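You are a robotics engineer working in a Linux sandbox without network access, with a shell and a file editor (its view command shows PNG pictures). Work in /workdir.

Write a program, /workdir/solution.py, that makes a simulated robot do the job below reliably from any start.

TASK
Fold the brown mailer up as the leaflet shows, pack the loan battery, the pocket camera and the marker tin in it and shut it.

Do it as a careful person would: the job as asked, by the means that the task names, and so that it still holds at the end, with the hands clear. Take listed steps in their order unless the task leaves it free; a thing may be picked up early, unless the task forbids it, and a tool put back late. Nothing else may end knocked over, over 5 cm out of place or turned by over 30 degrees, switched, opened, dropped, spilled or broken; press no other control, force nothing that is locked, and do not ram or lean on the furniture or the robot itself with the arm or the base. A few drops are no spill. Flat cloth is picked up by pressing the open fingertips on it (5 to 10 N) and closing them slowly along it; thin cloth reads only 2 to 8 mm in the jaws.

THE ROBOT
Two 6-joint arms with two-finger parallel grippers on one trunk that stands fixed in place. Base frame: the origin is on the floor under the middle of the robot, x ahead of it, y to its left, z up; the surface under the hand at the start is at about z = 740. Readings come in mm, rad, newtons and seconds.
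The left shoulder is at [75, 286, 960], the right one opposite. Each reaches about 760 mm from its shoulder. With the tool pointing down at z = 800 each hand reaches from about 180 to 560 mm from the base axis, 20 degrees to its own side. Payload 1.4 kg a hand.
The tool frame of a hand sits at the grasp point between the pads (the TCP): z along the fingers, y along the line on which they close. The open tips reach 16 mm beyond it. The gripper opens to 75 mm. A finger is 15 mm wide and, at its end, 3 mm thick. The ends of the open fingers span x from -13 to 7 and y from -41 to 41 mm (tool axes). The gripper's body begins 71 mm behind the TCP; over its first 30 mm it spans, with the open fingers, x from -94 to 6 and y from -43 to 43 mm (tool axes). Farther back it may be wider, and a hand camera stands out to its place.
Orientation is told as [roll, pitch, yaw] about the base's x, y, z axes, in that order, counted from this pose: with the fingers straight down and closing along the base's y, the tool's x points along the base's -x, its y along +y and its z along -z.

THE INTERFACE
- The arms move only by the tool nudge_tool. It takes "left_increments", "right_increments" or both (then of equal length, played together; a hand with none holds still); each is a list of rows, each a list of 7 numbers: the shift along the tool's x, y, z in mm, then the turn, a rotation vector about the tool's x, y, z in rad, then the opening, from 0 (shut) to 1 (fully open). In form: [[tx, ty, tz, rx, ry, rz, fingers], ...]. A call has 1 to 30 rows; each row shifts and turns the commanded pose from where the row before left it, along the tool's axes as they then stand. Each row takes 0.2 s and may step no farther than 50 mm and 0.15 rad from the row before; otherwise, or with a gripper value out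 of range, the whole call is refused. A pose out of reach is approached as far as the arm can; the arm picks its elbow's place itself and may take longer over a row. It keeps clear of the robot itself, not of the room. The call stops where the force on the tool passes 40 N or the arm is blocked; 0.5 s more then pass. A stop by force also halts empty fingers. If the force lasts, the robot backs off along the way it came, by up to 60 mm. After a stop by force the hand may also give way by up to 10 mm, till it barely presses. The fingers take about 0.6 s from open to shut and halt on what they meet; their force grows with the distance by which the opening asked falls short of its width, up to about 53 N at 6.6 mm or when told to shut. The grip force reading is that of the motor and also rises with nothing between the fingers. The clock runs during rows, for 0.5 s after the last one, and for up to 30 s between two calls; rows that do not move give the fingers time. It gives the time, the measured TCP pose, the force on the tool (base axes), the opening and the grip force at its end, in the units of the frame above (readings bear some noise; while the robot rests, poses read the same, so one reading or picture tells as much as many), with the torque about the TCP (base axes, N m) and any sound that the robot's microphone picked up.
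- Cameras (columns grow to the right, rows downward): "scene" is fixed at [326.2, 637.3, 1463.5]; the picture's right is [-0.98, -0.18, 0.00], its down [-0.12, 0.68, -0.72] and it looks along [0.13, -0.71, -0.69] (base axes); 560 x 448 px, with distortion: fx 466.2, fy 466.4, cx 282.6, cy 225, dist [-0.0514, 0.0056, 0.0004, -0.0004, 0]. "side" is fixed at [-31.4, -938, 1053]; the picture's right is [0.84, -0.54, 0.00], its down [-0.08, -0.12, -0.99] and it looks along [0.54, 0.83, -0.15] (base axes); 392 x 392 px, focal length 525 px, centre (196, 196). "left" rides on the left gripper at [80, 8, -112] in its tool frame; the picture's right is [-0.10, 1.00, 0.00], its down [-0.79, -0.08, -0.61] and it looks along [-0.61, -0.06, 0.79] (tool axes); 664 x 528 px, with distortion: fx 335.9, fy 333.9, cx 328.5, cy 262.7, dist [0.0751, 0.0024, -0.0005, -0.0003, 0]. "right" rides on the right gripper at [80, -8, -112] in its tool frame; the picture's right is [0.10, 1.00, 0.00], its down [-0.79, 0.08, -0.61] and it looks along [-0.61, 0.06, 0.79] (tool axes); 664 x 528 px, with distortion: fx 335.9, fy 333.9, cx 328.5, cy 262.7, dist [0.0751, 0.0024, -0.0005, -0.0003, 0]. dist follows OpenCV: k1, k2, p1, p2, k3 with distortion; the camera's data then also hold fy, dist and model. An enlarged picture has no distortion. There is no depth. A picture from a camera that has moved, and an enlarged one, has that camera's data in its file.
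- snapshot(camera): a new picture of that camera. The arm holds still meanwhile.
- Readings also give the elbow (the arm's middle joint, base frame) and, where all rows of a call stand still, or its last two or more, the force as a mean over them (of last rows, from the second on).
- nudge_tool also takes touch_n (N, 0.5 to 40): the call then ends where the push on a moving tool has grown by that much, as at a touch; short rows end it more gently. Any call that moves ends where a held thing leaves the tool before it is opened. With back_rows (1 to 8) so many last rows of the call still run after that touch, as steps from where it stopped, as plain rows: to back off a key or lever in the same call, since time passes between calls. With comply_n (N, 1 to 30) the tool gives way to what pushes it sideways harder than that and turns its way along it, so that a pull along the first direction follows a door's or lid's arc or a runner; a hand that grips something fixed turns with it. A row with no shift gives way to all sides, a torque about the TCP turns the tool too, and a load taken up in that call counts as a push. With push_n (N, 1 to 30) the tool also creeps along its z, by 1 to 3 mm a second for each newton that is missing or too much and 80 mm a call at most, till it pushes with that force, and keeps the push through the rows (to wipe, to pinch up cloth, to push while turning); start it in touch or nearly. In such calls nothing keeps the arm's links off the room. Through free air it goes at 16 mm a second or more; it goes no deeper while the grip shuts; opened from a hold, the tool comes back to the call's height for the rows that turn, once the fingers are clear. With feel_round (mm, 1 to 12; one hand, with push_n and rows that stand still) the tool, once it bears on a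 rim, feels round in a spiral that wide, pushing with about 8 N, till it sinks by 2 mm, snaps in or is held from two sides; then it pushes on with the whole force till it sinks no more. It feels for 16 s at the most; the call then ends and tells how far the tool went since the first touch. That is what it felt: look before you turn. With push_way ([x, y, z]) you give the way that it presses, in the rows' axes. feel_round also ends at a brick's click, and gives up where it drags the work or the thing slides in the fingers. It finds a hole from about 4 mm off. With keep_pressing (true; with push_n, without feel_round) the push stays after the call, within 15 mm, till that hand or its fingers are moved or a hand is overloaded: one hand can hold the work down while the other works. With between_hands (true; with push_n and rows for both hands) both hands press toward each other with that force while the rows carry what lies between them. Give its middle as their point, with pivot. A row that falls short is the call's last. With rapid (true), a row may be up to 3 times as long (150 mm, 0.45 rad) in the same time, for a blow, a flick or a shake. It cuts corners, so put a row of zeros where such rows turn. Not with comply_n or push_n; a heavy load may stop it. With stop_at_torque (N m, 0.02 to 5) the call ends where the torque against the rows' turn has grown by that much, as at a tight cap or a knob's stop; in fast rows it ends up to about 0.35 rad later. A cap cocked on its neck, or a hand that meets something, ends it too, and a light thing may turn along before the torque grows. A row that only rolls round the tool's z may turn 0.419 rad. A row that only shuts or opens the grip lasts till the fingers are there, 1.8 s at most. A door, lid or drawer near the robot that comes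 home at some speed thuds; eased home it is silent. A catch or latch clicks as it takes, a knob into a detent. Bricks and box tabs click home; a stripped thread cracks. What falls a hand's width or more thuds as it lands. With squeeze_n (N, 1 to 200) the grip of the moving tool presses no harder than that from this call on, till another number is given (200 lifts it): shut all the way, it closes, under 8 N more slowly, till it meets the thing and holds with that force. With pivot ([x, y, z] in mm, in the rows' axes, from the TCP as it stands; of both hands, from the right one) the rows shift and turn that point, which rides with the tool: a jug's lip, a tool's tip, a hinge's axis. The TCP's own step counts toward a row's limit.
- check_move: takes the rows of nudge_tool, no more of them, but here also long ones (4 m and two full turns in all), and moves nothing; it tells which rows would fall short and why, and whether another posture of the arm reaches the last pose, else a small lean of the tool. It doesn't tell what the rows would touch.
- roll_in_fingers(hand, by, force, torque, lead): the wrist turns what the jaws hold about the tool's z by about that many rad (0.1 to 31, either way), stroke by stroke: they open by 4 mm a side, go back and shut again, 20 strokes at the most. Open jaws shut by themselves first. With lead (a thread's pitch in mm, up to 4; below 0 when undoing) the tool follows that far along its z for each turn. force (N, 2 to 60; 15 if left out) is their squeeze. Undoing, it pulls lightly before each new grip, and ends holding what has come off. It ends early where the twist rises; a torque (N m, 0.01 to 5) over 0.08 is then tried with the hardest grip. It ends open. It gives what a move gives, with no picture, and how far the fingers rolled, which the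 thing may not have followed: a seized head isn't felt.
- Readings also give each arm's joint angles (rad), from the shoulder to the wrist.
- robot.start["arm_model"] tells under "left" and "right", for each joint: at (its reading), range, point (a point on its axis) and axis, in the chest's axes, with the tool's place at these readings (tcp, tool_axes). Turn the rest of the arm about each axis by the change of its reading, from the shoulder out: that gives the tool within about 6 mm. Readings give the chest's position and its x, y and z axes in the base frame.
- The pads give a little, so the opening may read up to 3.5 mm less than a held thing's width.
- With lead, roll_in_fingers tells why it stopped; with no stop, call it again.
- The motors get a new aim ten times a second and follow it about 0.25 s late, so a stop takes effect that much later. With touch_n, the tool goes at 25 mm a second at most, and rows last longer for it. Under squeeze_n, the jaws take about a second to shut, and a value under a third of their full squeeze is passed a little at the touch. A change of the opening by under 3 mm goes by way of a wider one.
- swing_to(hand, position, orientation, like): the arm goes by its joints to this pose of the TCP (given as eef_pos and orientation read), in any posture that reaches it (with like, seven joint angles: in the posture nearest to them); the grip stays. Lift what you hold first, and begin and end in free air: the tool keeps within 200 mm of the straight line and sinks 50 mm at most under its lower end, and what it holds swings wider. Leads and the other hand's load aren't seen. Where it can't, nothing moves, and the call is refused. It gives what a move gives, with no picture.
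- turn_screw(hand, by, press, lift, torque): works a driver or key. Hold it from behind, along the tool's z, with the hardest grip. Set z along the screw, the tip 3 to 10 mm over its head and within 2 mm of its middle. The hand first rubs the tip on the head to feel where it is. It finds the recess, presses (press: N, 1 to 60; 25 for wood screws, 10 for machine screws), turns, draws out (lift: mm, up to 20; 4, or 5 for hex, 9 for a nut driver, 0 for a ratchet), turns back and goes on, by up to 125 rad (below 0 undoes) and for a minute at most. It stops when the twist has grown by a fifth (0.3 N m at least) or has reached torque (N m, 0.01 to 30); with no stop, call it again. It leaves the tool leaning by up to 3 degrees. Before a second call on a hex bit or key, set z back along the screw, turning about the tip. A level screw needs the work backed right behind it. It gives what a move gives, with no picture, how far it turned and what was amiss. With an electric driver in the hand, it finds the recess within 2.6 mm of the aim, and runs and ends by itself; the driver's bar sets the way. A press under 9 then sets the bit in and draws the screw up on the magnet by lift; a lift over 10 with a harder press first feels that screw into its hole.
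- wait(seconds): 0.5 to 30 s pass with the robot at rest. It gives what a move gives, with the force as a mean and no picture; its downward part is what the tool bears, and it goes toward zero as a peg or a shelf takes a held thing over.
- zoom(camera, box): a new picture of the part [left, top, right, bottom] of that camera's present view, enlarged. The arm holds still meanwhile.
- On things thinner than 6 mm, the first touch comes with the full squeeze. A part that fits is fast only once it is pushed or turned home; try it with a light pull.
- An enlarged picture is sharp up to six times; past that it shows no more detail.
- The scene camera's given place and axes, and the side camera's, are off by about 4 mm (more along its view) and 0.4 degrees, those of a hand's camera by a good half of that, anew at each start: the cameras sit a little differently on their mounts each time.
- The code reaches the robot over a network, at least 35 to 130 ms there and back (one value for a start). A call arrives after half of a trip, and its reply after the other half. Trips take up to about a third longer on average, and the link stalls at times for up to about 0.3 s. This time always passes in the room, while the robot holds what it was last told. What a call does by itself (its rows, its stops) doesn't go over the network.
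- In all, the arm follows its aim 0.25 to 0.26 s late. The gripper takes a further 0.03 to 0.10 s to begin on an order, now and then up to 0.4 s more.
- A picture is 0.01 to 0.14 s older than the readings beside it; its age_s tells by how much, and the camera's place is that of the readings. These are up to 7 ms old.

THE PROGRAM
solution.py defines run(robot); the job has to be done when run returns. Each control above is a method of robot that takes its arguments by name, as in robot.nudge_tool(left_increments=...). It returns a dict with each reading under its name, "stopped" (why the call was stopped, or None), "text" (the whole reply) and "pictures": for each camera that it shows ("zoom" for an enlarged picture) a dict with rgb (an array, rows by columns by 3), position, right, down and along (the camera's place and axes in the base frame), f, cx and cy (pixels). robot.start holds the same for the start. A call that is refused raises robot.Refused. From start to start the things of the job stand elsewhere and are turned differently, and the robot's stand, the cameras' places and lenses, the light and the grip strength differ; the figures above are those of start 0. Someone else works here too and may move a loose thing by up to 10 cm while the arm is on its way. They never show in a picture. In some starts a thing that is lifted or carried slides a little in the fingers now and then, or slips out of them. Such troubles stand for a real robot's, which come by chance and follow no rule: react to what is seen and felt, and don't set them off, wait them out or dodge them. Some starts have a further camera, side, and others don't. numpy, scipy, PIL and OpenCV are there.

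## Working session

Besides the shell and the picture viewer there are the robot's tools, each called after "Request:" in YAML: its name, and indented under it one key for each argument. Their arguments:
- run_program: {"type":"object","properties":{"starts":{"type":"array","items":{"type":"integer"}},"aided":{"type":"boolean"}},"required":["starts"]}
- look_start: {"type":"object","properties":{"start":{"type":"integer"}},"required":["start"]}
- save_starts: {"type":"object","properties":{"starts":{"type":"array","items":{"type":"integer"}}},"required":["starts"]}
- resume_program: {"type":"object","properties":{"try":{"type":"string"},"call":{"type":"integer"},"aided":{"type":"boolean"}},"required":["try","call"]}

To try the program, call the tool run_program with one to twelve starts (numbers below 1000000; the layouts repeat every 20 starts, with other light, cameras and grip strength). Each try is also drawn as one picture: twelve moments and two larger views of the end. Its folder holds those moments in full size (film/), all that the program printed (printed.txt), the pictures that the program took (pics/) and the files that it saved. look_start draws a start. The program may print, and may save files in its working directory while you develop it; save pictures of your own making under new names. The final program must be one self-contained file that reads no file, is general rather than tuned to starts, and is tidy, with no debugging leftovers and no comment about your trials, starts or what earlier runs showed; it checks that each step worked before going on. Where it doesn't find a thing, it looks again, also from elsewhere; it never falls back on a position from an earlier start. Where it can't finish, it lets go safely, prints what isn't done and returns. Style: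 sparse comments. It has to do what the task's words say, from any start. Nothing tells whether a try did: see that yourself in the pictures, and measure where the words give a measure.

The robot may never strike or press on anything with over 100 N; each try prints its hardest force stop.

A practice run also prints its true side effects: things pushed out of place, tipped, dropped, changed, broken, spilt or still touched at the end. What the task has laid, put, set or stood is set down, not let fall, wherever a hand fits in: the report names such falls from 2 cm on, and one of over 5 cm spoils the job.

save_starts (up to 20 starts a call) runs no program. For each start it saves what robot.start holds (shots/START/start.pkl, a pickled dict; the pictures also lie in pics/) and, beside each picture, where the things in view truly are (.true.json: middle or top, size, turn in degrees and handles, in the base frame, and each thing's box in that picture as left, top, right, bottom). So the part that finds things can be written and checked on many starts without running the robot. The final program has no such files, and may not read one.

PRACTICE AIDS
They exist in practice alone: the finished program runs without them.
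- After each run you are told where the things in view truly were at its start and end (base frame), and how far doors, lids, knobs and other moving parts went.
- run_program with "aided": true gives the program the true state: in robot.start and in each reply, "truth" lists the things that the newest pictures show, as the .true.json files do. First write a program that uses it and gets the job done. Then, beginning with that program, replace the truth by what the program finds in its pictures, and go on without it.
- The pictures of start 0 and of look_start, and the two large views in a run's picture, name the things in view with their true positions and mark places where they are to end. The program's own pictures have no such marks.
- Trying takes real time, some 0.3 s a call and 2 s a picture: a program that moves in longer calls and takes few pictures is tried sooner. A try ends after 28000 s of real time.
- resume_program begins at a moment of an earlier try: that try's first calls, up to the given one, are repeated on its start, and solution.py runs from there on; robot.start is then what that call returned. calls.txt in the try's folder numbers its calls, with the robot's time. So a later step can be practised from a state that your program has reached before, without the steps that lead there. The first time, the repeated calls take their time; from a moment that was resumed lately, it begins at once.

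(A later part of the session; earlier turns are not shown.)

Request:
run_program:
  starts: [0,2,3,4,5,6,9,11,13,15,18,19]
  aided: true

```text
start 0: the program ran to its end; ended at 87 s after 70 calls; force stops 0; side effects: none; picture: runs/054_start0/film.png
truly, at the start (base frame, mm): brown mailer middle [390.0, -20.0, 741.0], turned -114.0 degrees; loan battery middle [453.0, 262.0, 753.0], turned 76.0 degrees; brown mailer inside top [393.0, -22.0, 742.0], turned -114.0 degrees; pocket camera middle [675.0, -287.0, 754.0], turned 141.0 degrees; marker tin middle [509.0, -238.0, 752.0], turned -87.0 degrees; marker block middle [359.0, -595.0, 752.0], turned 6.0 degrees; marker block middle [359.0, -495.0, 752.0], turned 82.0 degrees; marker block middle [359.0, -695.0, 752.0], turned -6.0 degrees; brown mailer front wall middle [319.0, 11.0, 741.0], turned to 0.0 degrees (shut 90.0, open 0.0); brown mailer left front ear middle [367.0, 116.0, 741.0], turned to -0.0 degrees (shut 90.0, open 0.0); marker block middle [414.0, -395.0, 752.0], turned 96.0 degrees; brown mailer right front ear middle [274.0, -96.0, 741.0], turned to -0.0 degrees (shut 90.0, open 0.0); brown mailer left outer wall middle [439.0, 92.0, 741.0], turned to -0.0 degrees (shut 90.0, open 0.0); brown mailer left wall top middle [450.0, 118.0, 741.0], turned to -0.0 degrees (shut 90.0, open 0.0); brown mailer right outer wall middle [341.0, -132.0, 741.0], turned to -0.0 degrees (shut 90.0, open 0.0); marker block middle [494.0, -395.0, 752.0], turned -174.0 degrees
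truly, at the end (base frame, mm): brown mailer middle [390.0, -20.0, 741.0], turned -114.0 degrees; loan battery middle [453.0, 262.0, 753.0], turned 76.0 degrees; brown mailer inside top [393.0, -22.0, 742.0], turned -114.0 degrees; pocket camera middle [675.0, -287.0, 754.0], turned 141.0 degrees; marker tin middle [509.0, -238.0, 752.0], turned -87.0 degrees; brown mailer left outer wall middle [439.0, 92.0, 741.0], turned to -0.0 degrees (shut 90.0, open 0.0); brown mailer left wall top middle [450.0, 118.0, 741.0], turned to -0.0 degrees (shut 90.0, open 0.0); brown mailer left back ear middle [505.0, 55.0, 741.0], turned to 0.0 degrees (shut 90.0, open 0.0); brown mailer right lid wing middle [488.0, -180.0, 741.0], turned to 0.0 degrees (shut 90.0, open 0.0); brown mailer right back ear middle [412.0, -156.0, 741.0], turned to 0.0 degrees (shut 90.0, open 0.0); brown mailer left inner wall middle [461.0, 143.0, 741.0], turned to 0.0 degrees (shut 90.0, open 0.0); brown mailer left front ear middle [367.0, 116.0, 741.0], turned to -0.0 degrees (shut 90.0, open 0.0); brown mailer right inner wall middle [318.0, -183.0, 741.0], turned to 0.0 degrees (shut 90.0, open 0.0); brown mailer back wall middle [460.0, -51.0, 741.0], turned to -0.0 degrees (shut 90.0, open 0.0); brown mailer right wall top middle [329.0, -158.0, 741.0], turned to -0.0 degrees (shut 90.0, open 0.0); brown mailer front wall middle [319.0, 11.0, 741.0], turned to 0.0 degrees (shut 90.0, open 0.0)
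truly, parts that move: brown mailer front wall turns from 90 (shut) to 0 (open) degrees: 0 at the start, 0 to 0 on the way, 0 at the end; brown mailer left front ear turns from 90 (shut) to 0 (open) degrees: -0 at the start, -0 to -0 on the way, -0 at the end; brown mailer right front ear turns from 90 (shut) to 0 (open) degrees: -0 at the start, -0 to -0 on the way, -0 at the end; brown mailer left outer wall turns from 90 (shut) to 0 (open) degrees: -0 at the start, -0 to -0 on the way, -0 at the end; brown mailer left wall top turns from 90 (shut) to 0 (open) degrees: -0 at the start, -0 to -0 on the way, -0 at the end; brown mailer right outer wall turns from 90 (shut) to 0 (open) degrees: -0 at the start, -0 to -0 on the way, -0 at the end; brown mailer right inner wall turns from 90 (shut) to 0 (open) degrees: 0 at the start, 0 to 0 on the way, 0 at the end; brown mailer right wall top turns from 90 (shut) to 0 (open) degrees: -0 at the start, -0 to -0 on the way, -0 at the end
   34 misfit 11 [0.5 0.5 0.5 0.6 0.6 0.6 0.6 0.7 0.8 0.8 1.3]
   35 scene [-12.6  -7.9  15.9   0.5  -0.3   2.6]
   35 off [10.9 -1.4  0.   0.   0.  -1.7]
   38 FOUND battery left [1.8 1.2] -2 0.94 
   41 FOUND battery left [ 1.9 -1.9] 0 0.85 
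   38 MISSED camera left [ 48.4 397.8]
   44 MISSED camera right [216.8 325.8]
   47 MISSED camera right [234.3 226.7]
   44 FOUND tin right [ 0.2 -3.1] 0 0.96 
   47 FOUND tin right [-0.9 -1.3] 0 0.96 
   49 MISSED camera scene [219.7 103.6]
   51 MISSED camera right [216.2 330.9]
   52 settle right False 2.2
   54 MISSED camera right [238.3 214.4]
   55 settle left False 4.8
   56 settle left False 2.0
   57 settle left False 3.5
   59 MISSED camera left [ 60.4 396.2]
   60 settle left False 3.2
   61 settle left False 1.7
   62 settle left False 2.0
   65 settle left False 2.5
   67 MISSED camera left [504.  260.2]
   68 settle left False 3.1
   70 MISSED camera left [223.2 285.6]
FAILED Unfinished the camera was not found     s, first, second = set_up(bench)  File "solution.py", line 1885, in set_up    ~~~~~~^^^^^^^^^^^^^    raise Unfinished('the ' + name + ' was not found')
END t 86.6 calls 70 cpu 4

start 2: the program ran to its end; ended at 273 s after 197 calls; force stops 0; side effects: none; picture: runs/054_start2/film.png
truly, at the start (base frame, mm): brown mailer middle [498.0, -50.0, 741.0], turned -63.0 degrees; loan battery middle [514.0, 283.0, 753.0], turned -126.0 degrees; brown mailer inside top [501.0, -49.0, 742.0], turned -63.0 degrees; pocket camera middle [618.0, -209.0, 756.0], turned -141.0 degrees; marker tin middle [427.0, -236.0, 752.0], turned -57.0 degrees; brown mailer left inner wall middle [416.0, 108.0, 741.0], turned to -0.0 degrees (shut 90.0, open 0.0); brown mailer left front ear middle [378.0, 18.0, 741.0], turned to -0.0 degrees (shut 90.0, open 0.0); brown mailer left wall top middle [429.0, 83.0, 741.0], turned to -0.0 degrees (shut 90.0, open 0.0); brown mailer right front ear middle [484.0, -188.0, 741.0], turned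 to -0.0 degrees (shut 90.0, open 0.0); brown mailer front wall middle [430.0, -85.0, 741.0], turned to -0.0 degrees (shut 90.0, open 0.0); brown mailer left outer wall middle [442.0, 58.0, 741.0], turned to -0.0 degrees (shut 90.0, open 0.0); brown mailer left back ear middle [512.0, 87.0, 741.0], turned to 0.0 degrees (shut 90.0, open 0.0); brown mailer right outer wall middle [554.0, -159.0, 741.0], turned to -0.0 degrees (shut 90.0, open 0.0); brown mailer right wall top middle [566.0, -184.0, 741.0], turned to -0.0 degrees (shut 90.0, open 0.0); brown mailer right inner wall middle [579.0, -209.0, 741.0], turned to -0.0 degrees (shut 90.0, open 0.0); marker block middle [514.0, -395.0, 752.0], turned 96.0 degrees
truly, at the end (base frame, mm): brown mailer middle [433.0, -1.0, 741.0], turned -88.0 degrees; loan battery middle [511.0, 306.0, 753.0], turned -119.0 degrees; brown mailer inside top [437.0, 0.0, 742.0], turned -88.0 degrees; pocket camera middle [614.0, -253.0, 754.0], turned 124.0 degrees; marker tin middle [648.0, -162.0, 752.0], turned -44.0 degrees; brown mailer right front ear middle [361.0, -118.0, 741.0], turned to 0.0 degrees (shut 90.0, open 0.0); brown mailer left front ear middle [355.0, 113.0, 741.0], turned to 0.0 degrees (shut 90.0, open 0.0); brown mailer right outer wall middle [436.0, -123.0, 741.0], turned to -0.0 degrees (shut 90.0, open 0.0); brown mailer right wall top middle [437.0, -151.0, 741.0], turned to -0.1 degrees (shut 90.0, open 0.0); brown mailer left outer wall middle [430.0, 121.0, 741.0], turned to -0.0 degrees (shut 90.0, open 0.0); brown mailer left wall top middle [429.0, 150.0, 741.0], turned to -0.1 degrees (shut 90.0, open 0.0); brown mailer right inner wall middle [438.0, -178.0, 741.0], turned to 0.1 degrees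 (shut 90.0, open 0.0); brown mailer left inner wall middle [428.0, 177.0, 741.0], turned to 0.1 degrees (shut 90.0, open 0.0); brown mailer front wall middle [356.0, -3.0, 741.0], turned to 0.1 degrees (shut 90.0, open 0.0); brown mailer right back ear middle [512.0, -114.0, 741.0], turned to 0.1 degrees (shut 90.0, open 0.0); brown mailer left back ear middle [505.0, 117.0, 741.0], turned to 0.1 degrees (shut 90.0, open 0.0)
truly, parts that move: brown mailer left inner wall turns from 90 (shut) to 0 (open) degrees: -0 at the start, -0 to 0.3 on the way, 0.1 at the end; brown mailer left front ear turns from 90 (shut) to 0 (open) degrees: -0 at the start, -0 to -0 on the way, 0 at the end; brown mailer left wall top turns from 90 (shut) to 0 (open) degrees: -0 at the start, -0.2 to -0 on the way, -0.1 at the end; brown mailer right front ear turns from 90 (shut) to 0 (open) degrees: -0 at the start, -0 to -0 on the way, 0 at the end; brown mailer front wall turns from 90 (shut) to 0 (open) degrees: -0 at the start, -0 to 0.1 on the way, 0.1 at the end; brown mailer left outer wall turns from 90 (shut) to 0 (open) degrees: -0 at the start, -0.1 to -0 on the way, -0 at the end; brown mailer left back ear turns from 90 (shut) to 0 (open) degrees: 0 at the start, 0 to 0.1 on the way, 0.1 at the end; brown mailer right outer wall turns from 90 (shut) to 0 (open) degrees: -0 at the start, -0.1 to -0 on the way, -0 at the end
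SED camera right [324.8 155.2]
   77 MISSED camera scene [308.7 357.7]
   78 settle right False 3.7
   79 settle right False 4.0
   80 settle right False 2.8
   82 FOUND camera right [ 3.4 -0.7] 78 0.91 ITEMBAD
   83 settle right False 2.7
   84 settle right False 2.4
   85 settle right False 3.8
   87 FOUND camera right [ 1.1 -1.6] -3 1.0 
   88 settle right False 3.6
   90 FOUND tin right [0.6 0.2] 0 1.0 
   92 hover tin 1.0 [ 1.1 -0.5  0. ]
   95 width tin 44.3
   96 settle right False 4.2
   97 settle right False 3.5
   98 settle right False 5.5
   99 width tin 44.3
   100 put tin [ 6.3  0.3 -0.7]
   104 settle right False 2.4
   105 settle right False 3.0
   106 settle right False 5.6
   108 FOUND tin right [ 0.1 -2.5] 0 0.88 
   109 settle right False 3.6
   110 settle right False 2.1
   112 settle left False 1.5
   116 drag (array([-178. ,    0. ,    1.6]), array([178. ,   0. ,   1.6])) 1.0 [array([-4. ,  7.1, -0.1]), array([ 1.1, -1.5,  1.1])]
   118 settle right False 3.0
   119 settle right False 2.5
   120 settle right False 2.3
   122 settle left False 4.0
   123 settle left False 2.1
   124 settle left False 2.5
  128 SEE  | moved 14,8,6 | err -1.9,-0.5,-0.0  0.1s t=172 
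   129 settle right False 1.9
   131 settle left False 1.8
   135 drag (array([-178. ,    0. ,    1.6]), array([178. ,   0. ,   1.6])) 1.0 [array([-2. ,  2.3, -0.2]), array([ 1.7, -1.1,  1.2])]
   138 settle left False 2.3
  142 SEE  | moved 5,4,3 | err -2.9,-0.6,-0.7  0.1s t=195 
   143 settle left False 2.3
   144 settle left False 2.2
   146 FOUND battery left [-4.4  0.3] 0 0.98 
   147 settle left False 2.0
   148 settle left False 1.5
   149 settle left False 2.3
   151 hover battery 1.0 [ 1.4 -0.6  0.3]
   154 width battery 39.6
   155 settle left False 5.0
   156 settle left False 4.1
   157 width battery 39.6
   158 put battery [ 0.8  0.9 -1.2]
   162 settle left False 6.0
   163 settle left False 2.5
   164 settle left False 2.5
   166 FOUND battery left [-4.3  0.8] 0 1.0 
   169 settle right False 1.5
   170 settle right False 1.9
   171 settle right False 2.3
   187 misfit 18 [0.3 0.3 0.4 0.4 0.4 0.5 0.5 0.6 0.6 0.6 0.7 0.7 0.7 0.7 0.7 0.8 0.9 1. ]
   188 scene [ 5.6  0.5  5.   0.1 -0.  -0.4]
   188 off [-0.   0.8  0.   0.   0.   0.3]
   189 settle right False 3.0
   191 settle left False 3.1
   192 settle left False 3.5
  196 SEE  | moved -0,-0,0 | err 0.2,-0.4,-0.2  0.1s t=273 
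CK prepared 196 t 272.8
   197 prepared:   | -0,0,0 tilt 0
END t 272.8 calls 197 cpu 8

start 3: the program ran to its end; ended at 107 s after 78 calls; force stops 0; side effects: none; picture: runs/054_start3/film.png
truly, at the start (base frame, mm): brown mailer middle [335.0, -80.0, 741.0], turned -114.0 degrees; loan battery middle [407.0, 199.0, 753.0], turned -57.0 degrees; brown mailer inside top [339.0, -81.0, 742.0], turned -114.0 degrees; pocket camera middle [372.0, -340.0, 754.0], turned -53.0 degrees; marker tin middle [532.0, -304.0, 752.0], turned -113.0 degrees; brown mailer left front ear middle [313.0, 57.0, 741.0], turned to -0.0 degrees (shut 90.0, open 0.0); brown mailer front wall middle [265.0, -48.0, 741.0], turned to 0.0 degrees (shut 90.0, open 0.0); brown mailer left outer wall middle [385.0, 32.0, 741.0], turned to -0.0 degrees (shut 90.0, open 0.0); brown mailer left wall top middle [396.0, 58.0, 741.0], turned to -0.0 degrees (shut 90.0, open 0.0); brown mailer left inner wall middle [408.0, 83.0, 741.0], turned to -0.0 degrees (shut 90.0, open 0.0); brown mailer right inner wall middle [263.0, -242.0, 741.0], turned to -0.0 degrees (shut 90.0, open 0.0); brown mailer right back ear middle [357.0, -216.0, 741.0], turned to 0.0 degrees (shut 90.0, open 0.0); brown mailer right wall top middle [274.0, -217.0, 741.0], turned to -0.0 degrees (shut 90.0, open 0.0); brown mailer right outer wall middle [285.0, -191.0, 741.0], turned to -0.0 degrees (shut 90.0, open 0.0); brown mailer right lid wing middle [433.0, -240.0, 741.0], turned to 0.0 degrees (shut 90.0, open 0.0); brown mailer left back ear middle [451.0, -5.0, 741.0], turned to 0.0 degrees (shut 90.0, open 0.0)
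truly, at the end (base frame, mm): brown mailer middle [335.0, -80.0, 741.0], turned -114.0 degrees; loan battery middle [243.0, 206.0, 753.0], turned -88.0 degrees; brown mailer inside top [339.0, -81.0, 742.0], turned -114.0 degrees; pocket camera middle [372.0, -340.0, 754.0], turned -53.0 degrees; marker tin middle [532.0, -304.0, 752.0], turned -113.0 degrees; brown mailer back wall middle [406.0, -111.0, 741.0], turned to -0.0 degrees (shut 90.0, open 0.0); brown mailer right back ear middle [357.0, -216.0, 741.0], turned to 0.0 degrees (shut 90.0, open 0.0); brown mailer lid middle [475.0, -142.0, 741.0], turned to -0.0 degrees (shut 90.0, open 0.0); brown mailer left inner wall middle [408.0, 83.0, 741.0], turned to -0.0 degrees (shut 90.0, open 0.0); brown mailer right outer wall middle [285.0, -191.0, 741.0], turned to -0.0 degrees (shut 90.0, open 0.0); brown mailer right lid wing middle [433.0, -240.0, 741.0], turned to 0.0 degrees (shut 90.0, open 0.0); brown mailer left wall top middle [396.0, 58.0, 741.0], turned to -0.0 degrees (shut 90.0, open 0.0); brown mailer right wall top middle [274.0, -217.0, 741.0], turned to -0.0 degrees (shut 90.0, open 0.0); new filter middle [364.0, 325.0, 747.0], turned -90.0 degrees; brown mailer left back ear middle [451.0, -5.0, 741.0], turned to 0.0 degrees (shut 90.0, open 0.0); brown mailer front wall middle [265.0, -48.0, 741.0], turned to 0.0 degrees (shut 90.0, open 0.0)
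truly, parts that move: brown mailer left front ear turns from 90 (shut) to 0 (open) degrees: -0 at the start, -0 to -0 on the way, -0 at the end; brown mailer front wall turns from 90 (shut) to 0 (open) degrees: 0 at the start, 0 to 0 on the way, 0 at the end; brown mailer left outer wall turns from 90 (shut) to 0 (open) degrees: -0 at the start, -0 to -0 on the way, -0 at the end; brown mailer left wall top turns from 90 (shut) to 0 (open) degrees: -0 at the start, -0 to -0 on the way, -0 at the end; brown mailer left inner wall turns from 90 (shut) to 0 (open) degrees: -0 at the start, -0 to -0 on the way, -0 at the end; brown mailer right inner wall turns from 90 (shut) to 0 (open) degrees: -0 at the start, -0 to -0 on the way, -0 at the end; brown mailer right back ear turns from 90 (shut) to 0 (open) degrees: 0 at the start, 0 to 0 on the way, 0 at the end; brown mailer right wall top turns from 90 (shut) to 0 (open) degrees: -0 at the start, -0 to -0 on the way, -0 at the end
   34 misfit 12 [0.4 0.4 0.5 0.5 0.7 0.7 0.7 0.8 0.9 0.9 0.9 1.1]
   35 scene [ 4.6 -0.   3.6 -0.  -0.2 -0.6]
   35 off [-3.7 -1.4  0.   0.   0.   0.7]
   38 FOUND battery left [-3.7  2. ] -1 0.82 
   44 FOUND camera right [ 0.2 -0.1] 1 0.86 
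   44 FOUND tin right [-0.9 -2. ] 0 0.71 
   47 FOUND tin right [-0.2  1.2] 0 1.0 
   48 table 190.5 -390.0 232.5 1 [340.5 -15. ]
   50 FOUND battery left [-2.7  1.9] 0 1.0 
   52 hover battery 0.95 [ 0.9 -1.2  0.1]
   55 width battery 39.8
   56 settle left False 4.2
   57 width battery 39.8
   58 put battery [ 3.  -2.8 -1.1]
   62 MISSED battery scene [127.2 160.4]
   63 settle right False 2.6
   66 settle left False 5.0
   68 MISSED battery left [274.4  86.1]
   69 settle left False 5.4
   70 settle left False 1.6
   71 settle left False 1.6
   74 settle right False 1.8
   76 MISSED battery right [352.5 343.3]
FAILED Unfinished the battery was not found     clear_zones(bench, swept, zones)  File "solution.py", line 1377, in clear_zones    ~~~~~~^^^^^^^^^^^^^    raise Unfinished('the ' + name + ' was not found')
END t 106.9 calls 78 cpu 4

start 4: the program ran to its end; ended at 324 s after 217 calls; force stops 0; side effects: none; picture: runs/054_start4/film.png
truly, at the start (base frame, mm): brown mailer middle [379.0, 39.0, 741.0], turned 132.0 degrees; loan battery middle [504.0, 325.0, 753.0], turned -26.0 degrees; brown mailer inside top [376.0, 36.0, 742.0], turned 132.0 degrees; pocket camera middle [469.0, -196.0, 754.0], turned -169.0 degrees; marker tin middle [398.0, -228.0, 752.0], turned 127.0 degrees; brown mailer left lid wing middle [336.0, -144.0, 741.0], turned to 0.0 degrees (shut 90.0, open 0.0); brown mailer lid middle [266.0, -63.0, 741.0], turned to -0.0 degrees (shut 90.0, open 0.0); brown mailer tuck flap middle [212.0, -112.0, 741.0], turned to -0.0 degrees (shut 90.0, open 0.0); brown mailer right wall top middle [278.0, 151.0, 741.0], turned to -0.0 degrees (shut 90.0, open 0.0); brown mailer right outer wall middle [297.0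, 130.0, 741.0], turned to -0.0 degrees (shut 90.0, open 0.0); brown mailer right inner wall middle [260.0, 171.0, 741.0], turned to -0.0 degrees (shut 90.0, open 0.0); brown mailer left back ear middle [400.0, -97.0, 741.0], turned to 0.0 degrees (shut 90.0, open 0.0); brown mailer right front ear middle [358.0, 175.0, 741.0], turned to -0.0 degrees (shut 90.0, open 0.0); brown mailer right back ear middle [246.0, 74.0, 741.0], turned to 0.0 degrees (shut 90.0, open 0.0); brown mailer back wall middle [322.0, -13.0, 741.0], turned to -0.0 degrees (shut 90.0, open 0.0); brown mailer left outer wall middle [461.0, -52.0, 741.0], turned to -0.0 degrees (shut 90.0, open 0.0)
truly, at the end (base frame, mm): brown mailer middle [388.0, 9.0, 741.0], turned -91.0 degrees; loan battery middle [475.0, 304.0, 753.0], turned 61.0 degrees; brown mailer inside top [392.0, 9.0, 742.0], turned -91.0 degrees; pocket camera middle [501.0, -265.0, 754.0], turned -86.0 degrees; marker tin middle [583.0, -203.0, 752.0], turned 116.0 degrees; brown mailer left front ear middle [315.0, 126.0, 741.0], turned to 0.0 degrees (shut 90.0, open 0.0); brown mailer right front ear middle [311.0, -105.0, 741.0], turned to 0.4 degrees (shut 90.0, open 0.0); brown mailer left outer wall middle [391.0, 131.0, 741.0], turned to 0.0 degrees (shut 90.0, open 0.0); brown mailer right outer wall middle [386.0, -113.0, 741.0], turned to -0.0 degrees (shut 90.0, open 0.0); brown mailer left wall top middle [391.0, 159.0, 741.0], turned to -0.2 degrees (shut 90.0, open 0.0); brown mailer right wall top middle [385.0, -142.0, 741.0], turned to -0.1 degrees (shut 90.0, open 0.0); brown mailer left inner wall middle [392.0, 187.0, 741.0], turned to 0.2 degrees (shut 90.0, open 0.0); brown mailer right inner wall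 middle [385.0, -169.0, 741.0], turned to 0.1 degrees (shut 90.0, open 0.0); brown mailer front wall middle [312.0, 10.0, 741.0], turned to 0.0 degrees (shut 90.0, open 0.0); brown mailer left back ear middle [466.0, 123.0, 741.0], turned to 0.1 degrees (shut 90.0, open 0.0); brown mailer right back ear middle [461.0, -108.0, 741.0], turned to 0.1 degrees (shut 90.0, open 0.0)
truly, parts that move: brown mailer left lid wing turns from 90 (shut) to 0 (open) degrees: 0 at the start, 0 to 0.1 on the way, 0.1 at the end; brown mailer lid turns from 90 (shut) to 0 (open) degrees: -0 at the start, -0 to -0 on the way, 0 at the end; brown mailer tuck flap turns from 90 (shut) to 0 (open) degrees: -0 at the start, -0 to 0.3 on the way, 0 at the end; brown mailer right wall top turns from 90 (shut) to 0 (open) degrees: -0 at the start, -0.1 to -0 on the way, -0.1 at the end; brown mailer right outer wall turns from 90 (shut) to 0 (open) degrees: -0 at the start, -0.4 to -0 on the way, -0 at the end; brown mailer right inner wall turns from 90 (shut) to 0 (open) degrees: -0 at the start, -0 to 0.2 on the way, 0.1 at the end; brown mailer left back ear turns from 90 (shut) to 0 (open) degrees: 0 at the start, 0 to 0.1 on the way, 0.1 at the end; brown mailer right front ear turns from 90 (shut) to 0 (open) degrees: -0 at the start, -0 to 0.5 on the way, 0.4 at the end
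le right False 2.8
   94 settle right False 2.4
   95 settle right False 1.7
  100 SEE  | moved -1,-7,-6 | err 0.9,3.3,0.5  0.1s t=153 
   101 settle right False 1.6
   102 settle right False 1.7
   104 settle left False 1.9
   108 drag (array([-178. ,    0. ,    1.6]), array([115. ,  75. ,   1.6])) 1.0 [array([-1.7, -0.8,  0.2]), array([-56.3,  -2.9,  -0.9])]
   110 settle right False 1.7
   111 settle right False 2.6
   113 settle left False 1.6
   114 settle left False 3.3
   115 settle left False 2.2
  119 SEE  | moved -14,-54,-19 | err -9.7,36.8,13.0  0.1s t=182 TRACKBAD
   121 settle left False 1.8
   125 drag (array([-178. ,    0. ,    1.6]), array([115. ,  75. ,   1.6])) 1.0 [array([-1.3, -1.1,  0.6]), array([5.1, 1. , 1.4])]
   127 settle right False 2.9
   128 settle right False 2.4
   130 settle left False 2.6
   131 settle left False 1.5
  135 SEE  | moved -2,-6,-4 | err -0.9,-1.4,0.3  0.1s t=207 
   136 settle right False 2.0
   138 settle left False 1.6
   142 drag (array([-178. ,    0. ,    1.6]), array([178. ,   0. ,   1.6])) 1.0 [array([-2. ,  0.6,  0.5]), array([ 6.3, -1. ,  1.6])]
   144 settle right False 2.3
   145 settle right False 1.9
   147 settle left False 1.6
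   148 settle left False 3.6
  152 SEE  | moved -1,-1,-2 | err 0.0,-1.9,-0.1  0.1s t=230 
   154 FOUND battery left [0.4 1.4] 0 0.94 
   155 settle left False 2.5
   156 settle left False 1.8
   158 hover battery 0.98 [-0.1 -0.3 -0.1]
   161 width battery 39.7
   162 settle left False 3.7
   163 width battery 39.7
   164 put battery [ 0.1 -0.1 -0.1]
   168 settle left False 4.2
   169 settle left False 1.5
   171 FOUND battery left [ 1.7 -0.1] 0 0.98 
   172 settle right False 2.7
   174 FOUND tin right [0.9 2.1] 0 1.0 
   176 hover tin 0.96 [-0.7  0.   0. ]
   179 width tin 44.6
   180 settle right False 4.0
   181 settle right False 1.7
   182 settle right False 1.7
   183 width tin 44.6
   184 put tin [ 6.8 -1.4  1.2]
   188 settle right False 4.4
   189 settle right False 2.0
   190 settle right False 2.2
   192 FOUND tin right [0.8 3.8] 0 0.65 
   193 settle right False 3.1
   194 settle right False 2.2
   198 settle left False 1.5
   209 misfit 15 [0.3 0.4 0.4 0.5 0.5 0.5 0.6 0.7 0.7 0.7 0.7 0.8 0.8 0.8 0.9]
   210 scene [-4.5  0.1  3.6  0.1  0.   1.5]
   210 off [12.2 -0.1  0.   0.   0.  -0.7]
   211 settle right False 2.4
  216 SEE  | moved 0,-0,0 | err -1.4,-1.9,-0.0  0.1s t=324 
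CK prepared 216 t 323.9
   217 prepared:   | 1,2,0 tilt 0
END t 323.9 calls 217 cpu 8

start 5: the program ran to its end; ended at 400 s after 264 calls; force stops 2, the hardest at 44 N; side effects: none; picture: runs/054_start5/film.png
truly, at the start (base frame, mm): brown mailer middle [405.0, 183.0, 741.0], turned 145.0 degrees; loan battery middle [399.0, 390.0, 753.0], turned -133.0 degrees; brown mailer inside top [403.0, 180.0, 742.0], turned 145.0 degrees; pocket camera middle [551.0, -106.0, 754.0], turned -3.0 degrees; marker tin middle [467.0, -110.0, 752.0], turned 22.0 degrees; marker block middle [359.0, -395.0, 752.0], turned 82.0 degrees; brown mailer right front ear middle [354.0, 311.0, 741.0], turned to -0.0 degrees (shut 90.0, open 0.0); brown mailer right outer wall middle [306.0, 253.0, 741.0], turned to -0.0 degrees (shut 90.0, open 0.0); brown mailer right wall top middle [282.0, 270.0, 741.0], turned to -0.0 degrees (shut 90.0, open 0.0); marker block middle [359.0, -495.0, 752.0], turned 6.0 degrees; brown mailer right inner wall middle [260.0, 286.0, 741.0], turned to -0.0 degrees (shut 90.0, open 0.0); brown mailer front wall middle [449.0, 246.0, 741.0], turned to 0.0 degrees (shut 90.0, open 0.0); brown mailer right back ear middle [268.0, 188.0, 741.0], turned to 0.0 degrees (shut 90.0, open 0.0); marker block middle [414.0, -295.0, 752.0], turned 96.0 degrees; brown mailer back wall middle [361.0, 120.0, 741.0], turned to -0.0 degrees (shut 90.0, open 0.0); marker block middle [359.0, -595.0, 752.0], turned -6.0 degrees
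truly, at the end (base frame, mm): brown mailer middle [392.0, 35.0, 741.0], turned -89.0 degrees; loan battery middle [461.0, 408.0, 753.0], turned -165.0 degrees; brown mailer inside top [396.0, 35.0, 742.0], turned -89.0 degrees; pocket camera middle [592.0, -140.0, 754.0], turned -74.0 degrees; marker tin middle [643.0, -97.0, 752.0], turned 21.0 degrees; brown mailer right front ear middle [319.0, -82.0, 741.0], turned to 0.2 degrees (shut 90.0, open 0.0); brown mailer left front ear middle [315.0, 149.0, 742.0], turned to 1.2 degrees (shut 90.0, open 0.0); brown mailer right outer wall middle [394.0, -87.0, 741.0], turned to -0.0 degrees (shut 90.0, open 0.0); brown mailer left outer wall middle [390.0, 157.0, 741.0], turned to 0.6 degrees (shut 90.0, open 0.0); brown mailer right wall top middle [394.0, -115.0, 741.0], turned to -0.0 degrees (shut 90.0, open 0.0); brown mailer left wall top middle [389.0, 185.0, 742.0], turned to -0.1 degrees (shut 90.0, open 0.0); brown mailer right inner wall middle [395.0, -143.0, 741.0], turned to 0.0 degrees (shut 90.0, open 0.0); brown mailer left inner wall middle [389.0, 213.0, 742.0], turned to 0.1 degrees (shut 90.0, open 0.0); brown mailer front wall middle [315.0, 34.0, 741.0], turned to 1.0 degrees (shut 90.0, open 0.0); brown mailer right back ear middle [469.0, -79.0, 742.0], turned to 1.1 degrees (shut 90.0, open 0.0); brown mailer left back ear middle [465.0, 152.0, 741.0], turned to 0.3 degrees (shut 90.0, open 0.0)
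truly, parts that move: brown mailer right front ear turns from 90 (shut) to 0 (open) degrees: -0 at the start, -0 to 0.2 on the way, 0.2 at the end; brown mailer right outer wall turns from 90 (shut) to 0 (open) degrees: -0 at the start, -0.8 to -0 on the way, -0 at the end; brown mailer right wall top turns from 90 (shut) to 0 (open) degrees: -0 at the start, -0.2 to -0 on the way, -0 at the end; brown mailer right inner wall turns from 90 (shut) to 0 (open) degrees: -0 at the start, -0 to 0.3 on the way, 0 at the end; brown mailer front wall turns from 90 (shut) to 0 (open) degrees: 0 at the start, 0 to 1 on the way, 1 at the end; brown mailer right back ear turns from 90 (shut) to 0 (open) degrees: 0 at the start, 0 to 1.2 on the way, 1.1 at the end; brown mailer back wall turns from 90 (shut) to 0 (open) degrees: -0 at the start, -0.1 to -0 on the way, -0.1 at the end; brown mailer right lid wing turns from 90 (shut) to 0 (open) degrees: 0 at the start, 0 to 0.1 on the way, 0 at the end
ed its limit at 44 N (the readings are from after the stop); the commanded pose is now the measured one
   154 settle right True 9.5
   155 settle right False 1.9
   157 settle right False 3.6
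   159 settle left True 8.2
   161 settle left False 3.6
  165 SEE  | moved -1,-0,0 | err -0.4,-0.1,0.1  0.1s t=252 
   166 settle right False 16.0
   167 settle right False 13.9
   168 settle right False 13.3
   170 settle left False 5.8
   174 drag (array([-178. ,    0. ,    1.6]), array([105. , 165. ,   1.6])) 1.0 [array([-8. , -5.5,  0.2]), array([-1.4, 14.8,  0.7])]
   176 settle right False 9.0
   177 settle right False 3.8
   178 settle right False 3.1
   180 settle left False 3.7
   181 settle left False 2.3
  185 SEE  | moved -14,-8,-2 | err 0.7,-1.3,-0.1  0.1s t=286 
   186 settle right False 16.4
   187 settle right False 13.6
   188 settle right False 14.0
   190 settle left False 3.4
   191 settle left False 2.8
   195 drag (array([-178. ,    0. ,    1.6]), array([178. ,   0. ,   1.6])) 1.0 [array([ 4.7, -8.5,  2.7]), array([-0.3, 11. ,  1.1])]
   197 settle right False 7.4
   198 settle right False 2.9
   199 settle right False 3.3
   201 settle left False 4.6
   202 settle left False 2.0
  206 SEE  | moved -8,1,1 | err 0.2,-1.3,0.0  0.1s t=317 
   207 settle right False 13.4
   208 settle right False 13.7
   209 settle right False 12.6
   211 settle left False 3.9
   212 settle left False 1.7
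   214 settle left False 8.9
   216 FOUND battery left [-1.8 -2. ] -1 0.88 
   217 settle left False 2.1
   218 settle left False 2.2
   220 hover battery 1.0 [ 1.1 -0.7  0.6]
   223 width battery 39.7
   224 settle left False 4.7
   225 settle left False 3.1
   226 settle left False 2.6
   227 width battery 39.7
   228 put battery [ 2.6 -2.7 -2. ]
   232 settle left False 8.9
   233 settle left False 2.2
   234 settle left False 2.8
   236 FOUND battery left [-16.3  -3.6] 1 0.59 ITEMBAD
   237 settle right False 12.5
   238 settle right False 12.2
   239 settle right False 13.0
   241 settle left False 7.4
   242 settle left False 1.7
   253 misfit 16 [0.3 0.4 0.4 0.4 0.4 0.5 0.5 0.6 0.8 0.8 0.9 0.9 1.  1.1 1.1 1.7]
   254 scene [ 4.7  1.1  4.7 -0.6 -0.2 -0.1]
   254 off [-2.7 -2.6  0.   0.   0.   0. ]
   255 settle right False 7.4
   256 settle right False 2.3
   257 settle right False 2.1
   259 settle left False 4.9
  263 SEE  | moved 0,-0,0 | err -0.1,-0.9,-0.1  0.1s t=399 
CK prepared 263 t 399.4
   264 prepared:   | 0,1,0 tilt 0
END t 399.4 calls 264 cpu 9

start 6: the program ran to its end; ended at 283 s after 218 calls; force stops 0; side effects: none; picture: runs/054_start6/film.png
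truly, at the start (base frame, mm): brown mailer middle [473.0, -163.0, 741.0], turned -63.0 degrees; loan battery middle [568.0, 258.0, 753.0], turned -11.0 degrees; brown mailer inside top [476.0, -161.0, 742.0], turned -63.0 degrees; pocket camera middle [699.0, -172.0, 755.0], turned 112.0 degrees; marker tin middle [624.0, -271.0, 752.0], turned -46.0 degrees; brown mailer front wall middle [405.0, -198.0, 741.0], turned to 0.0 degrees (shut 90.0, open 0.0); brown mailer right front ear middle [459.0, -300.0, 741.0], turned to 0.0 degrees (shut 90.0, open 0.0); brown mailer left front ear middle [352.0, -95.0, 741.0], turned to -0.0 degrees (shut 90.0, open 0.0); brown mailer right outer wall middle [529.0, -271.0, 741.0], turned to 0.0 degrees (shut 90.0, open 0.0); brown mailer left inner wall middle [391.0, -5.0, 741.0], turned to -0.0 degrees (shut 90.0, open 0.0); brown mailer right wall top middle [542.0, -296.0, 741.0], turned to -0.0 degrees (shut 90.0, open 0.0); brown mailer left outer wall middle [416.0, -55.0, 741.0], turned to -0.0 degrees (shut 90.0, open 0.0); brown mailer left wall top middle [403.0, -30.0, 741.0], turned to -0.0 degrees (shut 90.0, open 0.0); brown mailer right inner wall middle [555.0, -321.0, 741.0], turned to -0.0 degrees (shut 90.0, open 0.0); marker block middle [464.0, -445.0, 752.0], turned 96.0 degrees; brown mailer back wall middle [541.0, -127.0, 741.0], turned to -0.0 degrees (shut 90.0, open 0.0)
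truly, at the end (base frame, mm): brown mailer middle [409.0, -15.0, 741.0], turned -88.0 degrees; loan battery middle [568.0, 258.0, 753.0], turned -11.0 degrees; brown mailer inside top [413.0, -15.0, 742.0], turned -88.0 degrees; pocket camera middle [500.0, -286.0, 778.0], turned 91.0 degrees; marker tin middle [504.0, -286.0, 752.0], turned -44.0 degrees; brown mailer left front ear middle [330.0, 98.0, 741.0], turned to 0.0 degrees (shut 90.0, open 0.0); brown mailer right front ear middle [338.0, -133.0, 741.0], turned to 0.0 degrees (shut 90.0, open 0.0); brown mailer left outer wall middle [405.0, 107.0, 741.0], turned to -0.0 degrees (shut 90.0, open 0.0); brown mailer left wall top middle [404.0, 136.0, 741.0], turned to -0.1 degrees (shut 90.0, open 0.0); brown mailer right outer wall middle [413.0, -137.0, 741.0], turned to -0.0 degrees (shut 90.0, open 0.0); brown mailer right wall top middle [414.0, -165.0, 741.0], turned to -0.2 degrees (shut 90.0, open 0.0); brown mailer left inner wall middle [403.0, 163.0, 741.0], turned to 0.1 degrees (shut 90.0, open 0.0); brown mailer right inner wall middle [415.0, -192.0, 741.0], turned to 0.2 degrees (shut 90.0, open 0.0); brown mailer front wall middle [332.0, -17.0, 741.0], turned to 0.1 degrees (shut 90.0, open 0.0); brown mailer left back ear middle [480.0, 103.0, 741.0], turned to 0.1 degrees (shut 90.0, open 0.0); brown mailer right back ear middle [488.0, -127.0, 741.0], turned to 0.1 degrees (shut 90.0, open 0.0)
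truly, parts that move: brown mailer front wall turns from 90 (shut) to 0 (open) degrees: 0 at the start, 0 to 0.1 on the way, 0.1 at the end; brown mailer right front ear turns from 90 (shut) to 0 (open) degrees: 0 at the start, 0 to 0 on the way, 0 at the end; brown mailer left front ear turns from 90 (shut) to 0 (open) degrees: -0 at the start, -0 to -0 on the way, 0 at the end; brown mailer right outer wall turns from 90 (shut) to 0 (open) degrees: 0 at the start, 0 to 0 on the way, -0 at the end; brown mailer left inner wall turns from 90 (shut) to 0 (open) degrees: -0 at the start, -0.1 to 0.3 on the way, 0.1 at the end; brown mailer right wall top turns from 90 (shut) to 0 (open) degrees: -0 at the start, -0.2 to 0.1 on the way, -0.2 at the end; brown mailer left outer wall turns from 90 (shut) to 0 (open) degrees: -0 at the start, -0.3 to 0.2 on the way, -0 at the end; brown mailer left wall top turns from 90 (shut) to 0 (open) degrees: -0 at the start, -0.1 to -0 on the way, -0.1 at the end
 False 3.5
   100 FOUND camera right [ 0.4 -1.2] 1 1.0 
   101 settle right False 3.0
   103 settle left False 4.9
   104 settle left False 3.6
   105 settle left False 2.2
   109 drag (array([-178. ,    0. ,    1.6]), array([178. ,   0. ,   1.6])) 1.0 [array([-3.5, -5.6, -2.3]), array([ 9.1, -7. ,  1.3])]
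   111 settle right False 4.9
   112 settle right False 2.0
  117 SEE  | moved 37,8,8 | err -1.3,1.2,-0.6  0.1s t=150 
   118 settle right False 3.2
   119 settle right False 1.7
   120 settle right False 1.8
   122 settle left False 5.6
   123 settle left False 2.0
   124 settle left False 2.1
   128 drag (array([-178. ,    0. ,    1.6]), array([178. ,   0. ,   1.6])) 1.0 [array([-3.,  6., -0.]), array([2.1, 1.4, 1.7])]
   130 settle right False 2.4
   131 settle right False 2.4
  136 SEE  | moved 8,1,3 | err -1.8,1.4,-0.7  0.1s t=176 
   137 settle right False 5.8
   138 settle right False 3.0
   140 FOUND tin right [ 0.7 -1.3] 0 1.0 
   141 settle right False 2.2
   142 settle right False 1.9
   143 settle right False 2.6
   145 hover tin 0.92 [ 1.3 -2.1  0. ]
   148 width tin 44.4
   149 settle right False 3.9
   150 settle right False 1.7
   151 settle right False 2.1
   152 width tin 44.4
   153 put tin [-2.1 -0.1 -1.1]
   157 settle right False 1.7
   159 FOUND tin right [ 0.4 -1.8] 0 1.0 
   160 settle right False 4.2
   163 settle right False 4.2
   164 settle right False 2.4
   165 settle right False 2.1
   167 FOUND camera right [ 0.5 -1.2] 1 1.0 
   168 settle right False 2.0
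   169 settle right False 1.6
   171 hover camera 0.91 [ 2.2 -0.3 -1.4]
   174 width camera 35.9
   175 settle right False 3.2
   176 settle right False 1.7
   177 width camera 35.9
   178 put camera [-28.4   0.3  -8.3]
   182 settle right False 4.1
   184 MISSED camera right [314.9 182. ]
   185 MISSED camera scene [322.8 134. ]
   186 settle right False 2.3
   188 FOUND camera right [17.9 -0.5] 99 0.58 ITEMBAD
   189 settle right False 4.1
   190 settle right False 2.1
   192 MISSED camera right [318.7 121.9]
   193 settle right False 3.3
   207 misfit 17 [0.4 0.4 0.4 0.4 0.4 0.5 0.5 0.6 0.7 0.8 0.9 0.9 0.9 1.  1.1 1.2 1.6]
   208 scene [-1.3 -0.1  1.6 -0.3  0.2 -0.5]
   208 off [-2.  -3.2  0.   0.   0.   0.3]
   209 settle right False 2.0
   211 settle left False 2.8
   212 settle left False 2.4
   213 settle left False 2.1
  217 SEE  | moved 0,-0,0 | err -0.6,0.6,-0.3  0.1s t=283 
CK prepared 217 t 282.6
   218 prepared:   | 1,-1,0 tilt 0
END t 282.6 calls 218 cpu 8

start 9: the program ran to its end; ended at 277 s after 185 calls; force stops 1, the hardest at 40 N; side effects: none; picture: runs/054_start9/film.png
truly, at the start (base frame, mm): brown mailer middle [383.0, 95.0, 741.0], turned 139.0 degrees; loan battery middle [444.0, 313.0, 753.0], turned -28.0 degrees; brown mailer inside top [381.0, 92.0, 742.0], turned 139.0 degrees; pocket camera middle [434.0, -210.0, 754.0], turned -111.0 degrees; marker tin middle [658.0, -183.0, 752.0], turned 75.0 degrees; brown mailer left lid wing middle [362.0, -91.0, 741.0], turned to 0.0 degrees (shut 90.0, open 0.0); brown mailer lid middle [282.0, -20.0, 741.0], turned to -0.0 degrees (shut 90.0, open 0.0); brown mailer tuck flap middle [234.0, -75.0, 741.0], turned to -0.0 degrees (shut 90.0, open 0.0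); brown mailer left back ear middle [420.0, -38.0, 741.0], turned to 0.0 degrees (shut 90.0, open 0.0); brown mailer back wall middle [332.0, 37.0, 741.0], turned to -0.0 degrees (shut 90.0, open 0.0); brown mailer right outer wall middle [292.0, 175.0, 741.0], turned to -0.0 degrees (shut 90.0, open 0.0); brown mailer right back ear middle [247.0, 114.0, 741.0], turned to 0.0 degrees (shut 90.0, open 0.0); brown mailer right wall top middle [270.0, 194.0, 741.0], turned to -0.0 degrees (shut 90.0, open 0.0); brown mailer right lid wing middle [201.0, 49.0, 741.0], turned to 0.0 degrees (shut 90.0, open 0.0); brown mailer left outer wall middle [475.0, 15.0, 741.0], turned to -0.0 degrees (shut 90.0, open 0.0); brown mailer right inner wall middle [249.0, 212.0, 741.0], turned to 0.0 degrees (shut 90.0, open 0.0)
truly, at the end (base frame, mm): brown mailer middle [339.0, 9.0, 741.0], turned -91.0 degrees; loan battery middle [494.0, 331.0, 753.0], turned 5.0 degrees; brown mailer inside top [343.0, 9.0, 742.0], turned -91.0 degrees; pocket camera middle [434.0, -210.0, 754.0], turned -111.0 degrees; marker tin middle [658.0, -183.0, 752.0], turned 75.0 degrees; brown mailer left front ear middle [265.0, 126.0, 741.0], turned to 0.0 degrees (shut 90.0, open 0.0); brown mailer right front ear middle [261.0, -105.0, 741.0], turned to 0.2 degrees (shut 90.0, open 0.0); brown mailer left outer wall middle [341.0, 131.0, 741.0], turned to 0.0 degrees (shut 90.0, open 0.0); brown mailer right outer wall middle [336.0, -112.0, 741.0], turned to -0.0 degrees (shut 90.0, open 0.0); brown mailer left wall top middle [341.0, 160.0, 741.0], turned to -0.2 degrees (shut 90.0, open 0.0); brown mailer right wall top middle [336.0, -141.0, 741.0], turned to -0.1 degrees (shut 90.0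, open 0.0); brown mailer left inner wall middle [342.0, 187.0, 741.0], turned to 0.2 degrees (shut 90.0, open 0.0); brown mailer right inner wall middle [335.0, -168.0, 741.0], turned to 0.1 degrees (shut 90.0, open 0.0); brown mailer front wall middle [262.0, 11.0, 741.0], turned to 0.1 degrees (shut 90.0, open 0.0); brown mailer left back ear middle [416.0, 123.0, 741.0], turned to 0.2 degrees (shut 90.0, open 0.0); brown mailer right back ear middle [412.0, -107.0, 741.0], turned to 0.3 degrees (shut 90.0, open 0.0)
truly, parts that move: brown mailer left lid wing turns from 90 (shut) to 0 (open) degrees: 0 at the start, 0 to 0.2 on the way, 0.2 at the end; brown mailer lid turns from 90 (shut) to 0 (open) degrees: -0 at the start, -0 to -0 on the way, 0 at the end; brown mailer tuck flap turns from 90 (shut) to 0 (open) degrees: -0 at the start, -0 to 0.6 on the way, 0.5 at the end; brown mailer left back ear turns from 90 (shut) to 0 (open) degrees: 0 at the start, 0 to 0.2 on the way, 0.2 at the end; brown mailer back wall turns from 90 (shut) to 0 (open) degrees: -0 at the start, -0.1 to -0 on the way, -0 at the end; brown mailer right outer wall turns from 90 (shut) to 0 (open) degrees: -0 at the start, -0.1 to -0 on the way, -0 at the end; brown mailer right back ear turns from 90 (shut) to 0 (open) degrees: 0 at the start, 0 to 0.3 on the way, 0.3 at the end; brown mailer right wall top turns from 90 (shut) to 0 (open) degrees: -0 at the start, -0.3 to 0.1 on the way, -0.1 at the end
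16.0 mm and 0.105 rad)
   SHORT 78 right hand out of reach, approached as far as the arm can: row 2 (row 2: joint 4 at its end (1 is at the shoulder); short by 36.0 mm and 0.07 rad)
   78 settle right True 407.4
   79 settle right False 3.4
   80 settle right False 3.3
   82 settle left True 121.2
   83 settle left False 158.0
   84 settle left False 162.5
   86 settle left False 5.3
   90 drag (array([-178. ,    0. ,    1.6]), array([105. , 165. ,   1.6])) 1.0 [array([-1.9, -6.6,  0.6]), array([1.9, 4.9, 1.5])]
   92 settle right False 4.4
   93 settle right False 1.8
   94 settle right False 1.7
   96 settle left False 4.3
   97 settle left False 2.9
   98 settle left False 1.6
  102 SEE  | moved -26,3,-8 | err 2.1,-0.7,-0.4  0.1s t=155 
   103 settle right False 3.4
   104 settle right False 2.4
   106 settle left False 5.3
   110 drag (array([-178. ,    0. ,    1.6]), array([178. ,   0. ,   1.6])) 1.0 [array([  2.4, -11.8,   1.1]), array([-19.2,   1.9,   0.5])]
   112 settle right False 2.8
   113 settle right False 1.9
   114 settle right False 1.6
   116 settle left False 2.7
   117 settle left False 1.7
  121 SEE  | moved -10,-10,-4 | err 1.5,-1.1,0.1  0.1s t=182 
   122 settle right False 2.6
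   124 settle left False 1.6
   128 drag (array([-178. ,    0. ,    1.6]), array([178. ,   0. ,   1.6])) 1.0 [array([-2. , -1.3,  1. ]), array([-2.6, -1.7,  1.6])]
   130 settle right False 2.7
   131 settle right False 2.3
   133 settle left False 2.3
  137 SEE  | moved -4,-2,-2 | err -0.6,-1.7,-0.0  0.1s t=206 
   138 settle left False 5.4
   139 settle left False 3.0
   140 settle left False 3.5
   142 FOUND battery left [-1.4  1.6] 0 0.91 
   143 settle left False 2.7
   144 settle left False 2.0
   145 settle left False 3.2
   147 hover battery 0.93 [0.5 0.3 0.4]
   150 width battery 39.6
   151 settle left False 6.3
   152 settle left False 2.0
   153 width battery 39.6
   154 put battery [ 5.1  0.5 -2.9]
   158 settle left False 4.5
   159 settle left False 3.4
   160 settle left False 2.5
   162 FOUND battery left [-0.2  3.8] -1 0.8 
   163 settle right False 1.8
   165 settle left False 2.5
   176 misfit 14 [0.4 0.7 0.9 0.9 0.9 0.9 0.9 0.9 0.9 1.  1.  1.  1.2 1.2]
   177 scene [-2.4 -1.2  2.7  0.1  0.1  0.6]
   177 off [ 0.5 -0.8  0.   0.   0.  -0.4]
   178 settle right False 2.1
   180 settle left False 2.0
  184 SEE  | moved -0,0,0 | err 0.0,-1.3,0.2  0.1s t=276 
CK prepared 184 t 276.2
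   185 prepared:   | 0,1,-0 tilt 0
END t 276.2 calls 185 cpu 6

start 11: the program ran to its end; ended at 88 s after 64 calls; force stops 0; side effects: none; picture: runs/054_start11/film.png
truly, at the start (base frame, mm): brown mailer middle [445.0, -79.0, 741.0], turned -94.0 degrees; loan battery middle [552.0, 138.0, 753.0], turned 61.0 degrees; brown mailer inside top [449.0, -79.0, 742.0], turned -94.0 degrees; pocket camera middle [449.0, -390.0, 754.0], turned -162.0 degrees; marker tin middle [593.0, -276.0, 752.0], turned -38.0 degrees; brown mailer left front ear middle [378.0, 42.0, 741.0], turned to -0.0 degrees (shut 90.0, open 0.0); brown mailer front wall middle [368.0, -73.0, 741.0], turned to 0.0 degrees (shut 90.0, open 0.0); brown mailer right front ear middle [361.0, -189.0, 741.0], turned to -0.0 degrees (shut 90.0, open 0.0); brown mailer right wall top middle [434.0, -229.0, 741.0], turned to -0.0 degrees (shut 90.0, open 0.0); brown mailer right inner wall middle [432.0, -256.0, 741.0], turned to 0.0 degrees (shut 90.0, open 0.0); brown mailer right outer wall middle [436.0, -200.0, 741.0], turned to -0.0 degrees (shut 90.0, open 0.0); brown mailer left outer wall middle [453.0, 43.0, 741.0], turned to -0.0 degrees (shut 90.0, open 0.0); brown mailer left wall top middle [455.0, 71.0, 741.0], turned to -0.0 degrees (shut 90.0, open 0.0); brown mailer left inner wall middle [457.0, 99.0, 741.0], turned to 0.0 degrees (shut 90.0, open 0.0); brown mailer right back ear middle [512.0, -199.0, 741.0], turned to 0.0 degrees (shut 90.0, open 0.0); brown mailer left back ear middle [528.0, 31.0, 741.0], turned to 0.0 degrees (shut 90.0, open 0.0)
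truly, at the end (base frame, mm): brown mailer middle [445.0, -79.0, 741.0], turned -94.0 degrees; loan battery middle [552.0, 138.0, 753.0], turned 61.0 degrees; brown mailer inside top [449.0, -79.0, 742.0], turned -94.0 degrees; pocket camera middle [449.0, -390.0, 754.0], turned -162.0 degrees; marker tin middle [593.0, -276.0, 752.0], turned -38.0 degrees; brown mailer back wall middle [522.0, -84.0, 741.0], turned to -0.0 degrees (shut 90.0, open 0.0); brown mailer left inner wall middle [457.0, 99.0, 741.0], turned to 0.0 degrees (shut 90.0, open 0.0); brown mailer right back ear middle [512.0, -199.0, 741.0], turned to 0.0 degrees (shut 90.0, open 0.0); brown mailer right outer wall middle [436.0, -200.0, 741.0], turned to -0.0 degrees (shut 90.0, open 0.0); brown mailer left wall top middle [455.0, 71.0, 741.0], turned to -0.0 degrees (shut 90.0, open 0.0); brown mailer right wall top middle [434.0, -229.0, 741.0], turned to -0.0 degrees (shut 90.0, open 0.0); brown mailer lid middle [597.0, -89.0, 741.0], turned to -0.0 degrees (shut 90.0, open 0.0); brown mailer front wall middle [368.0, -73.0, 741.0], turned to 0.0 degrees (shut 90.0, open 0.0); new filter middle [464.0, 325.0, 747.0], turned -90.0 degrees; brown mailer right lid wing middle [591.0, -196.0, 741.0], turned to 0.0 degrees (shut 90.0, open 0.0); brown mailer left outer wall middle [453.0, 43.0, 741.0], turned to -0.0 degrees (shut 90.0, open 0.0)
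truly, parts that move: brown mailer left front ear turns from 90 (shut) to 0 (open) degrees: -0 at the start, -0 to -0 on the way, -0 at the end; brown mailer front wall turns from 90 (shut) to 0 (open) degrees: 0 at the start, 0 to 0 on the way, 0 at the end; brown mailer right front ear turns from 90 (shut) to 0 (open) degrees: -0 at the start, -0 to -0 on the way, -0 at the end; brown mailer right wall top turns from 90 (shut) to 0 (open) degrees: -0 at the start, -0 to -0 on the way, -0 at the end; brown mailer right inner wall turns from 90 (shut) to 0 (open) degrees: 0 at the start, 0 to 0 on the way, 0 at the end; brown mailer right outer wall turns from 90 (shut) to 0 (open) degrees: -0 at the start, -0 to -0 on the way, -0 at the end; brown mailer left outer wall turns from 90 (shut) to 0 (open) degrees: -0 at the start, -0 to -0 on the way, -0 at the end; brown mailer left wall top turns from 90 (shut) to 0 (open) degrees: -0 at the start, -0 to -0 on the way, -0 at the end
   34 misfit 12 [0.2 0.4 0.4 0.4 0.5 0.5 0.6 0.6 0.7 0.7 0.8 0.8]
   35 scene [-0.8 -0.1 -1.2 -0.2 -0.7  0.7]
   35 off [ 7.5  0.7  0.   0.   0.  -1. ]
   38 MISSED battery left [287.8 295.5]
   41 FOUND battery left [2.2 7.3] -5 0.67 ITEMBAD
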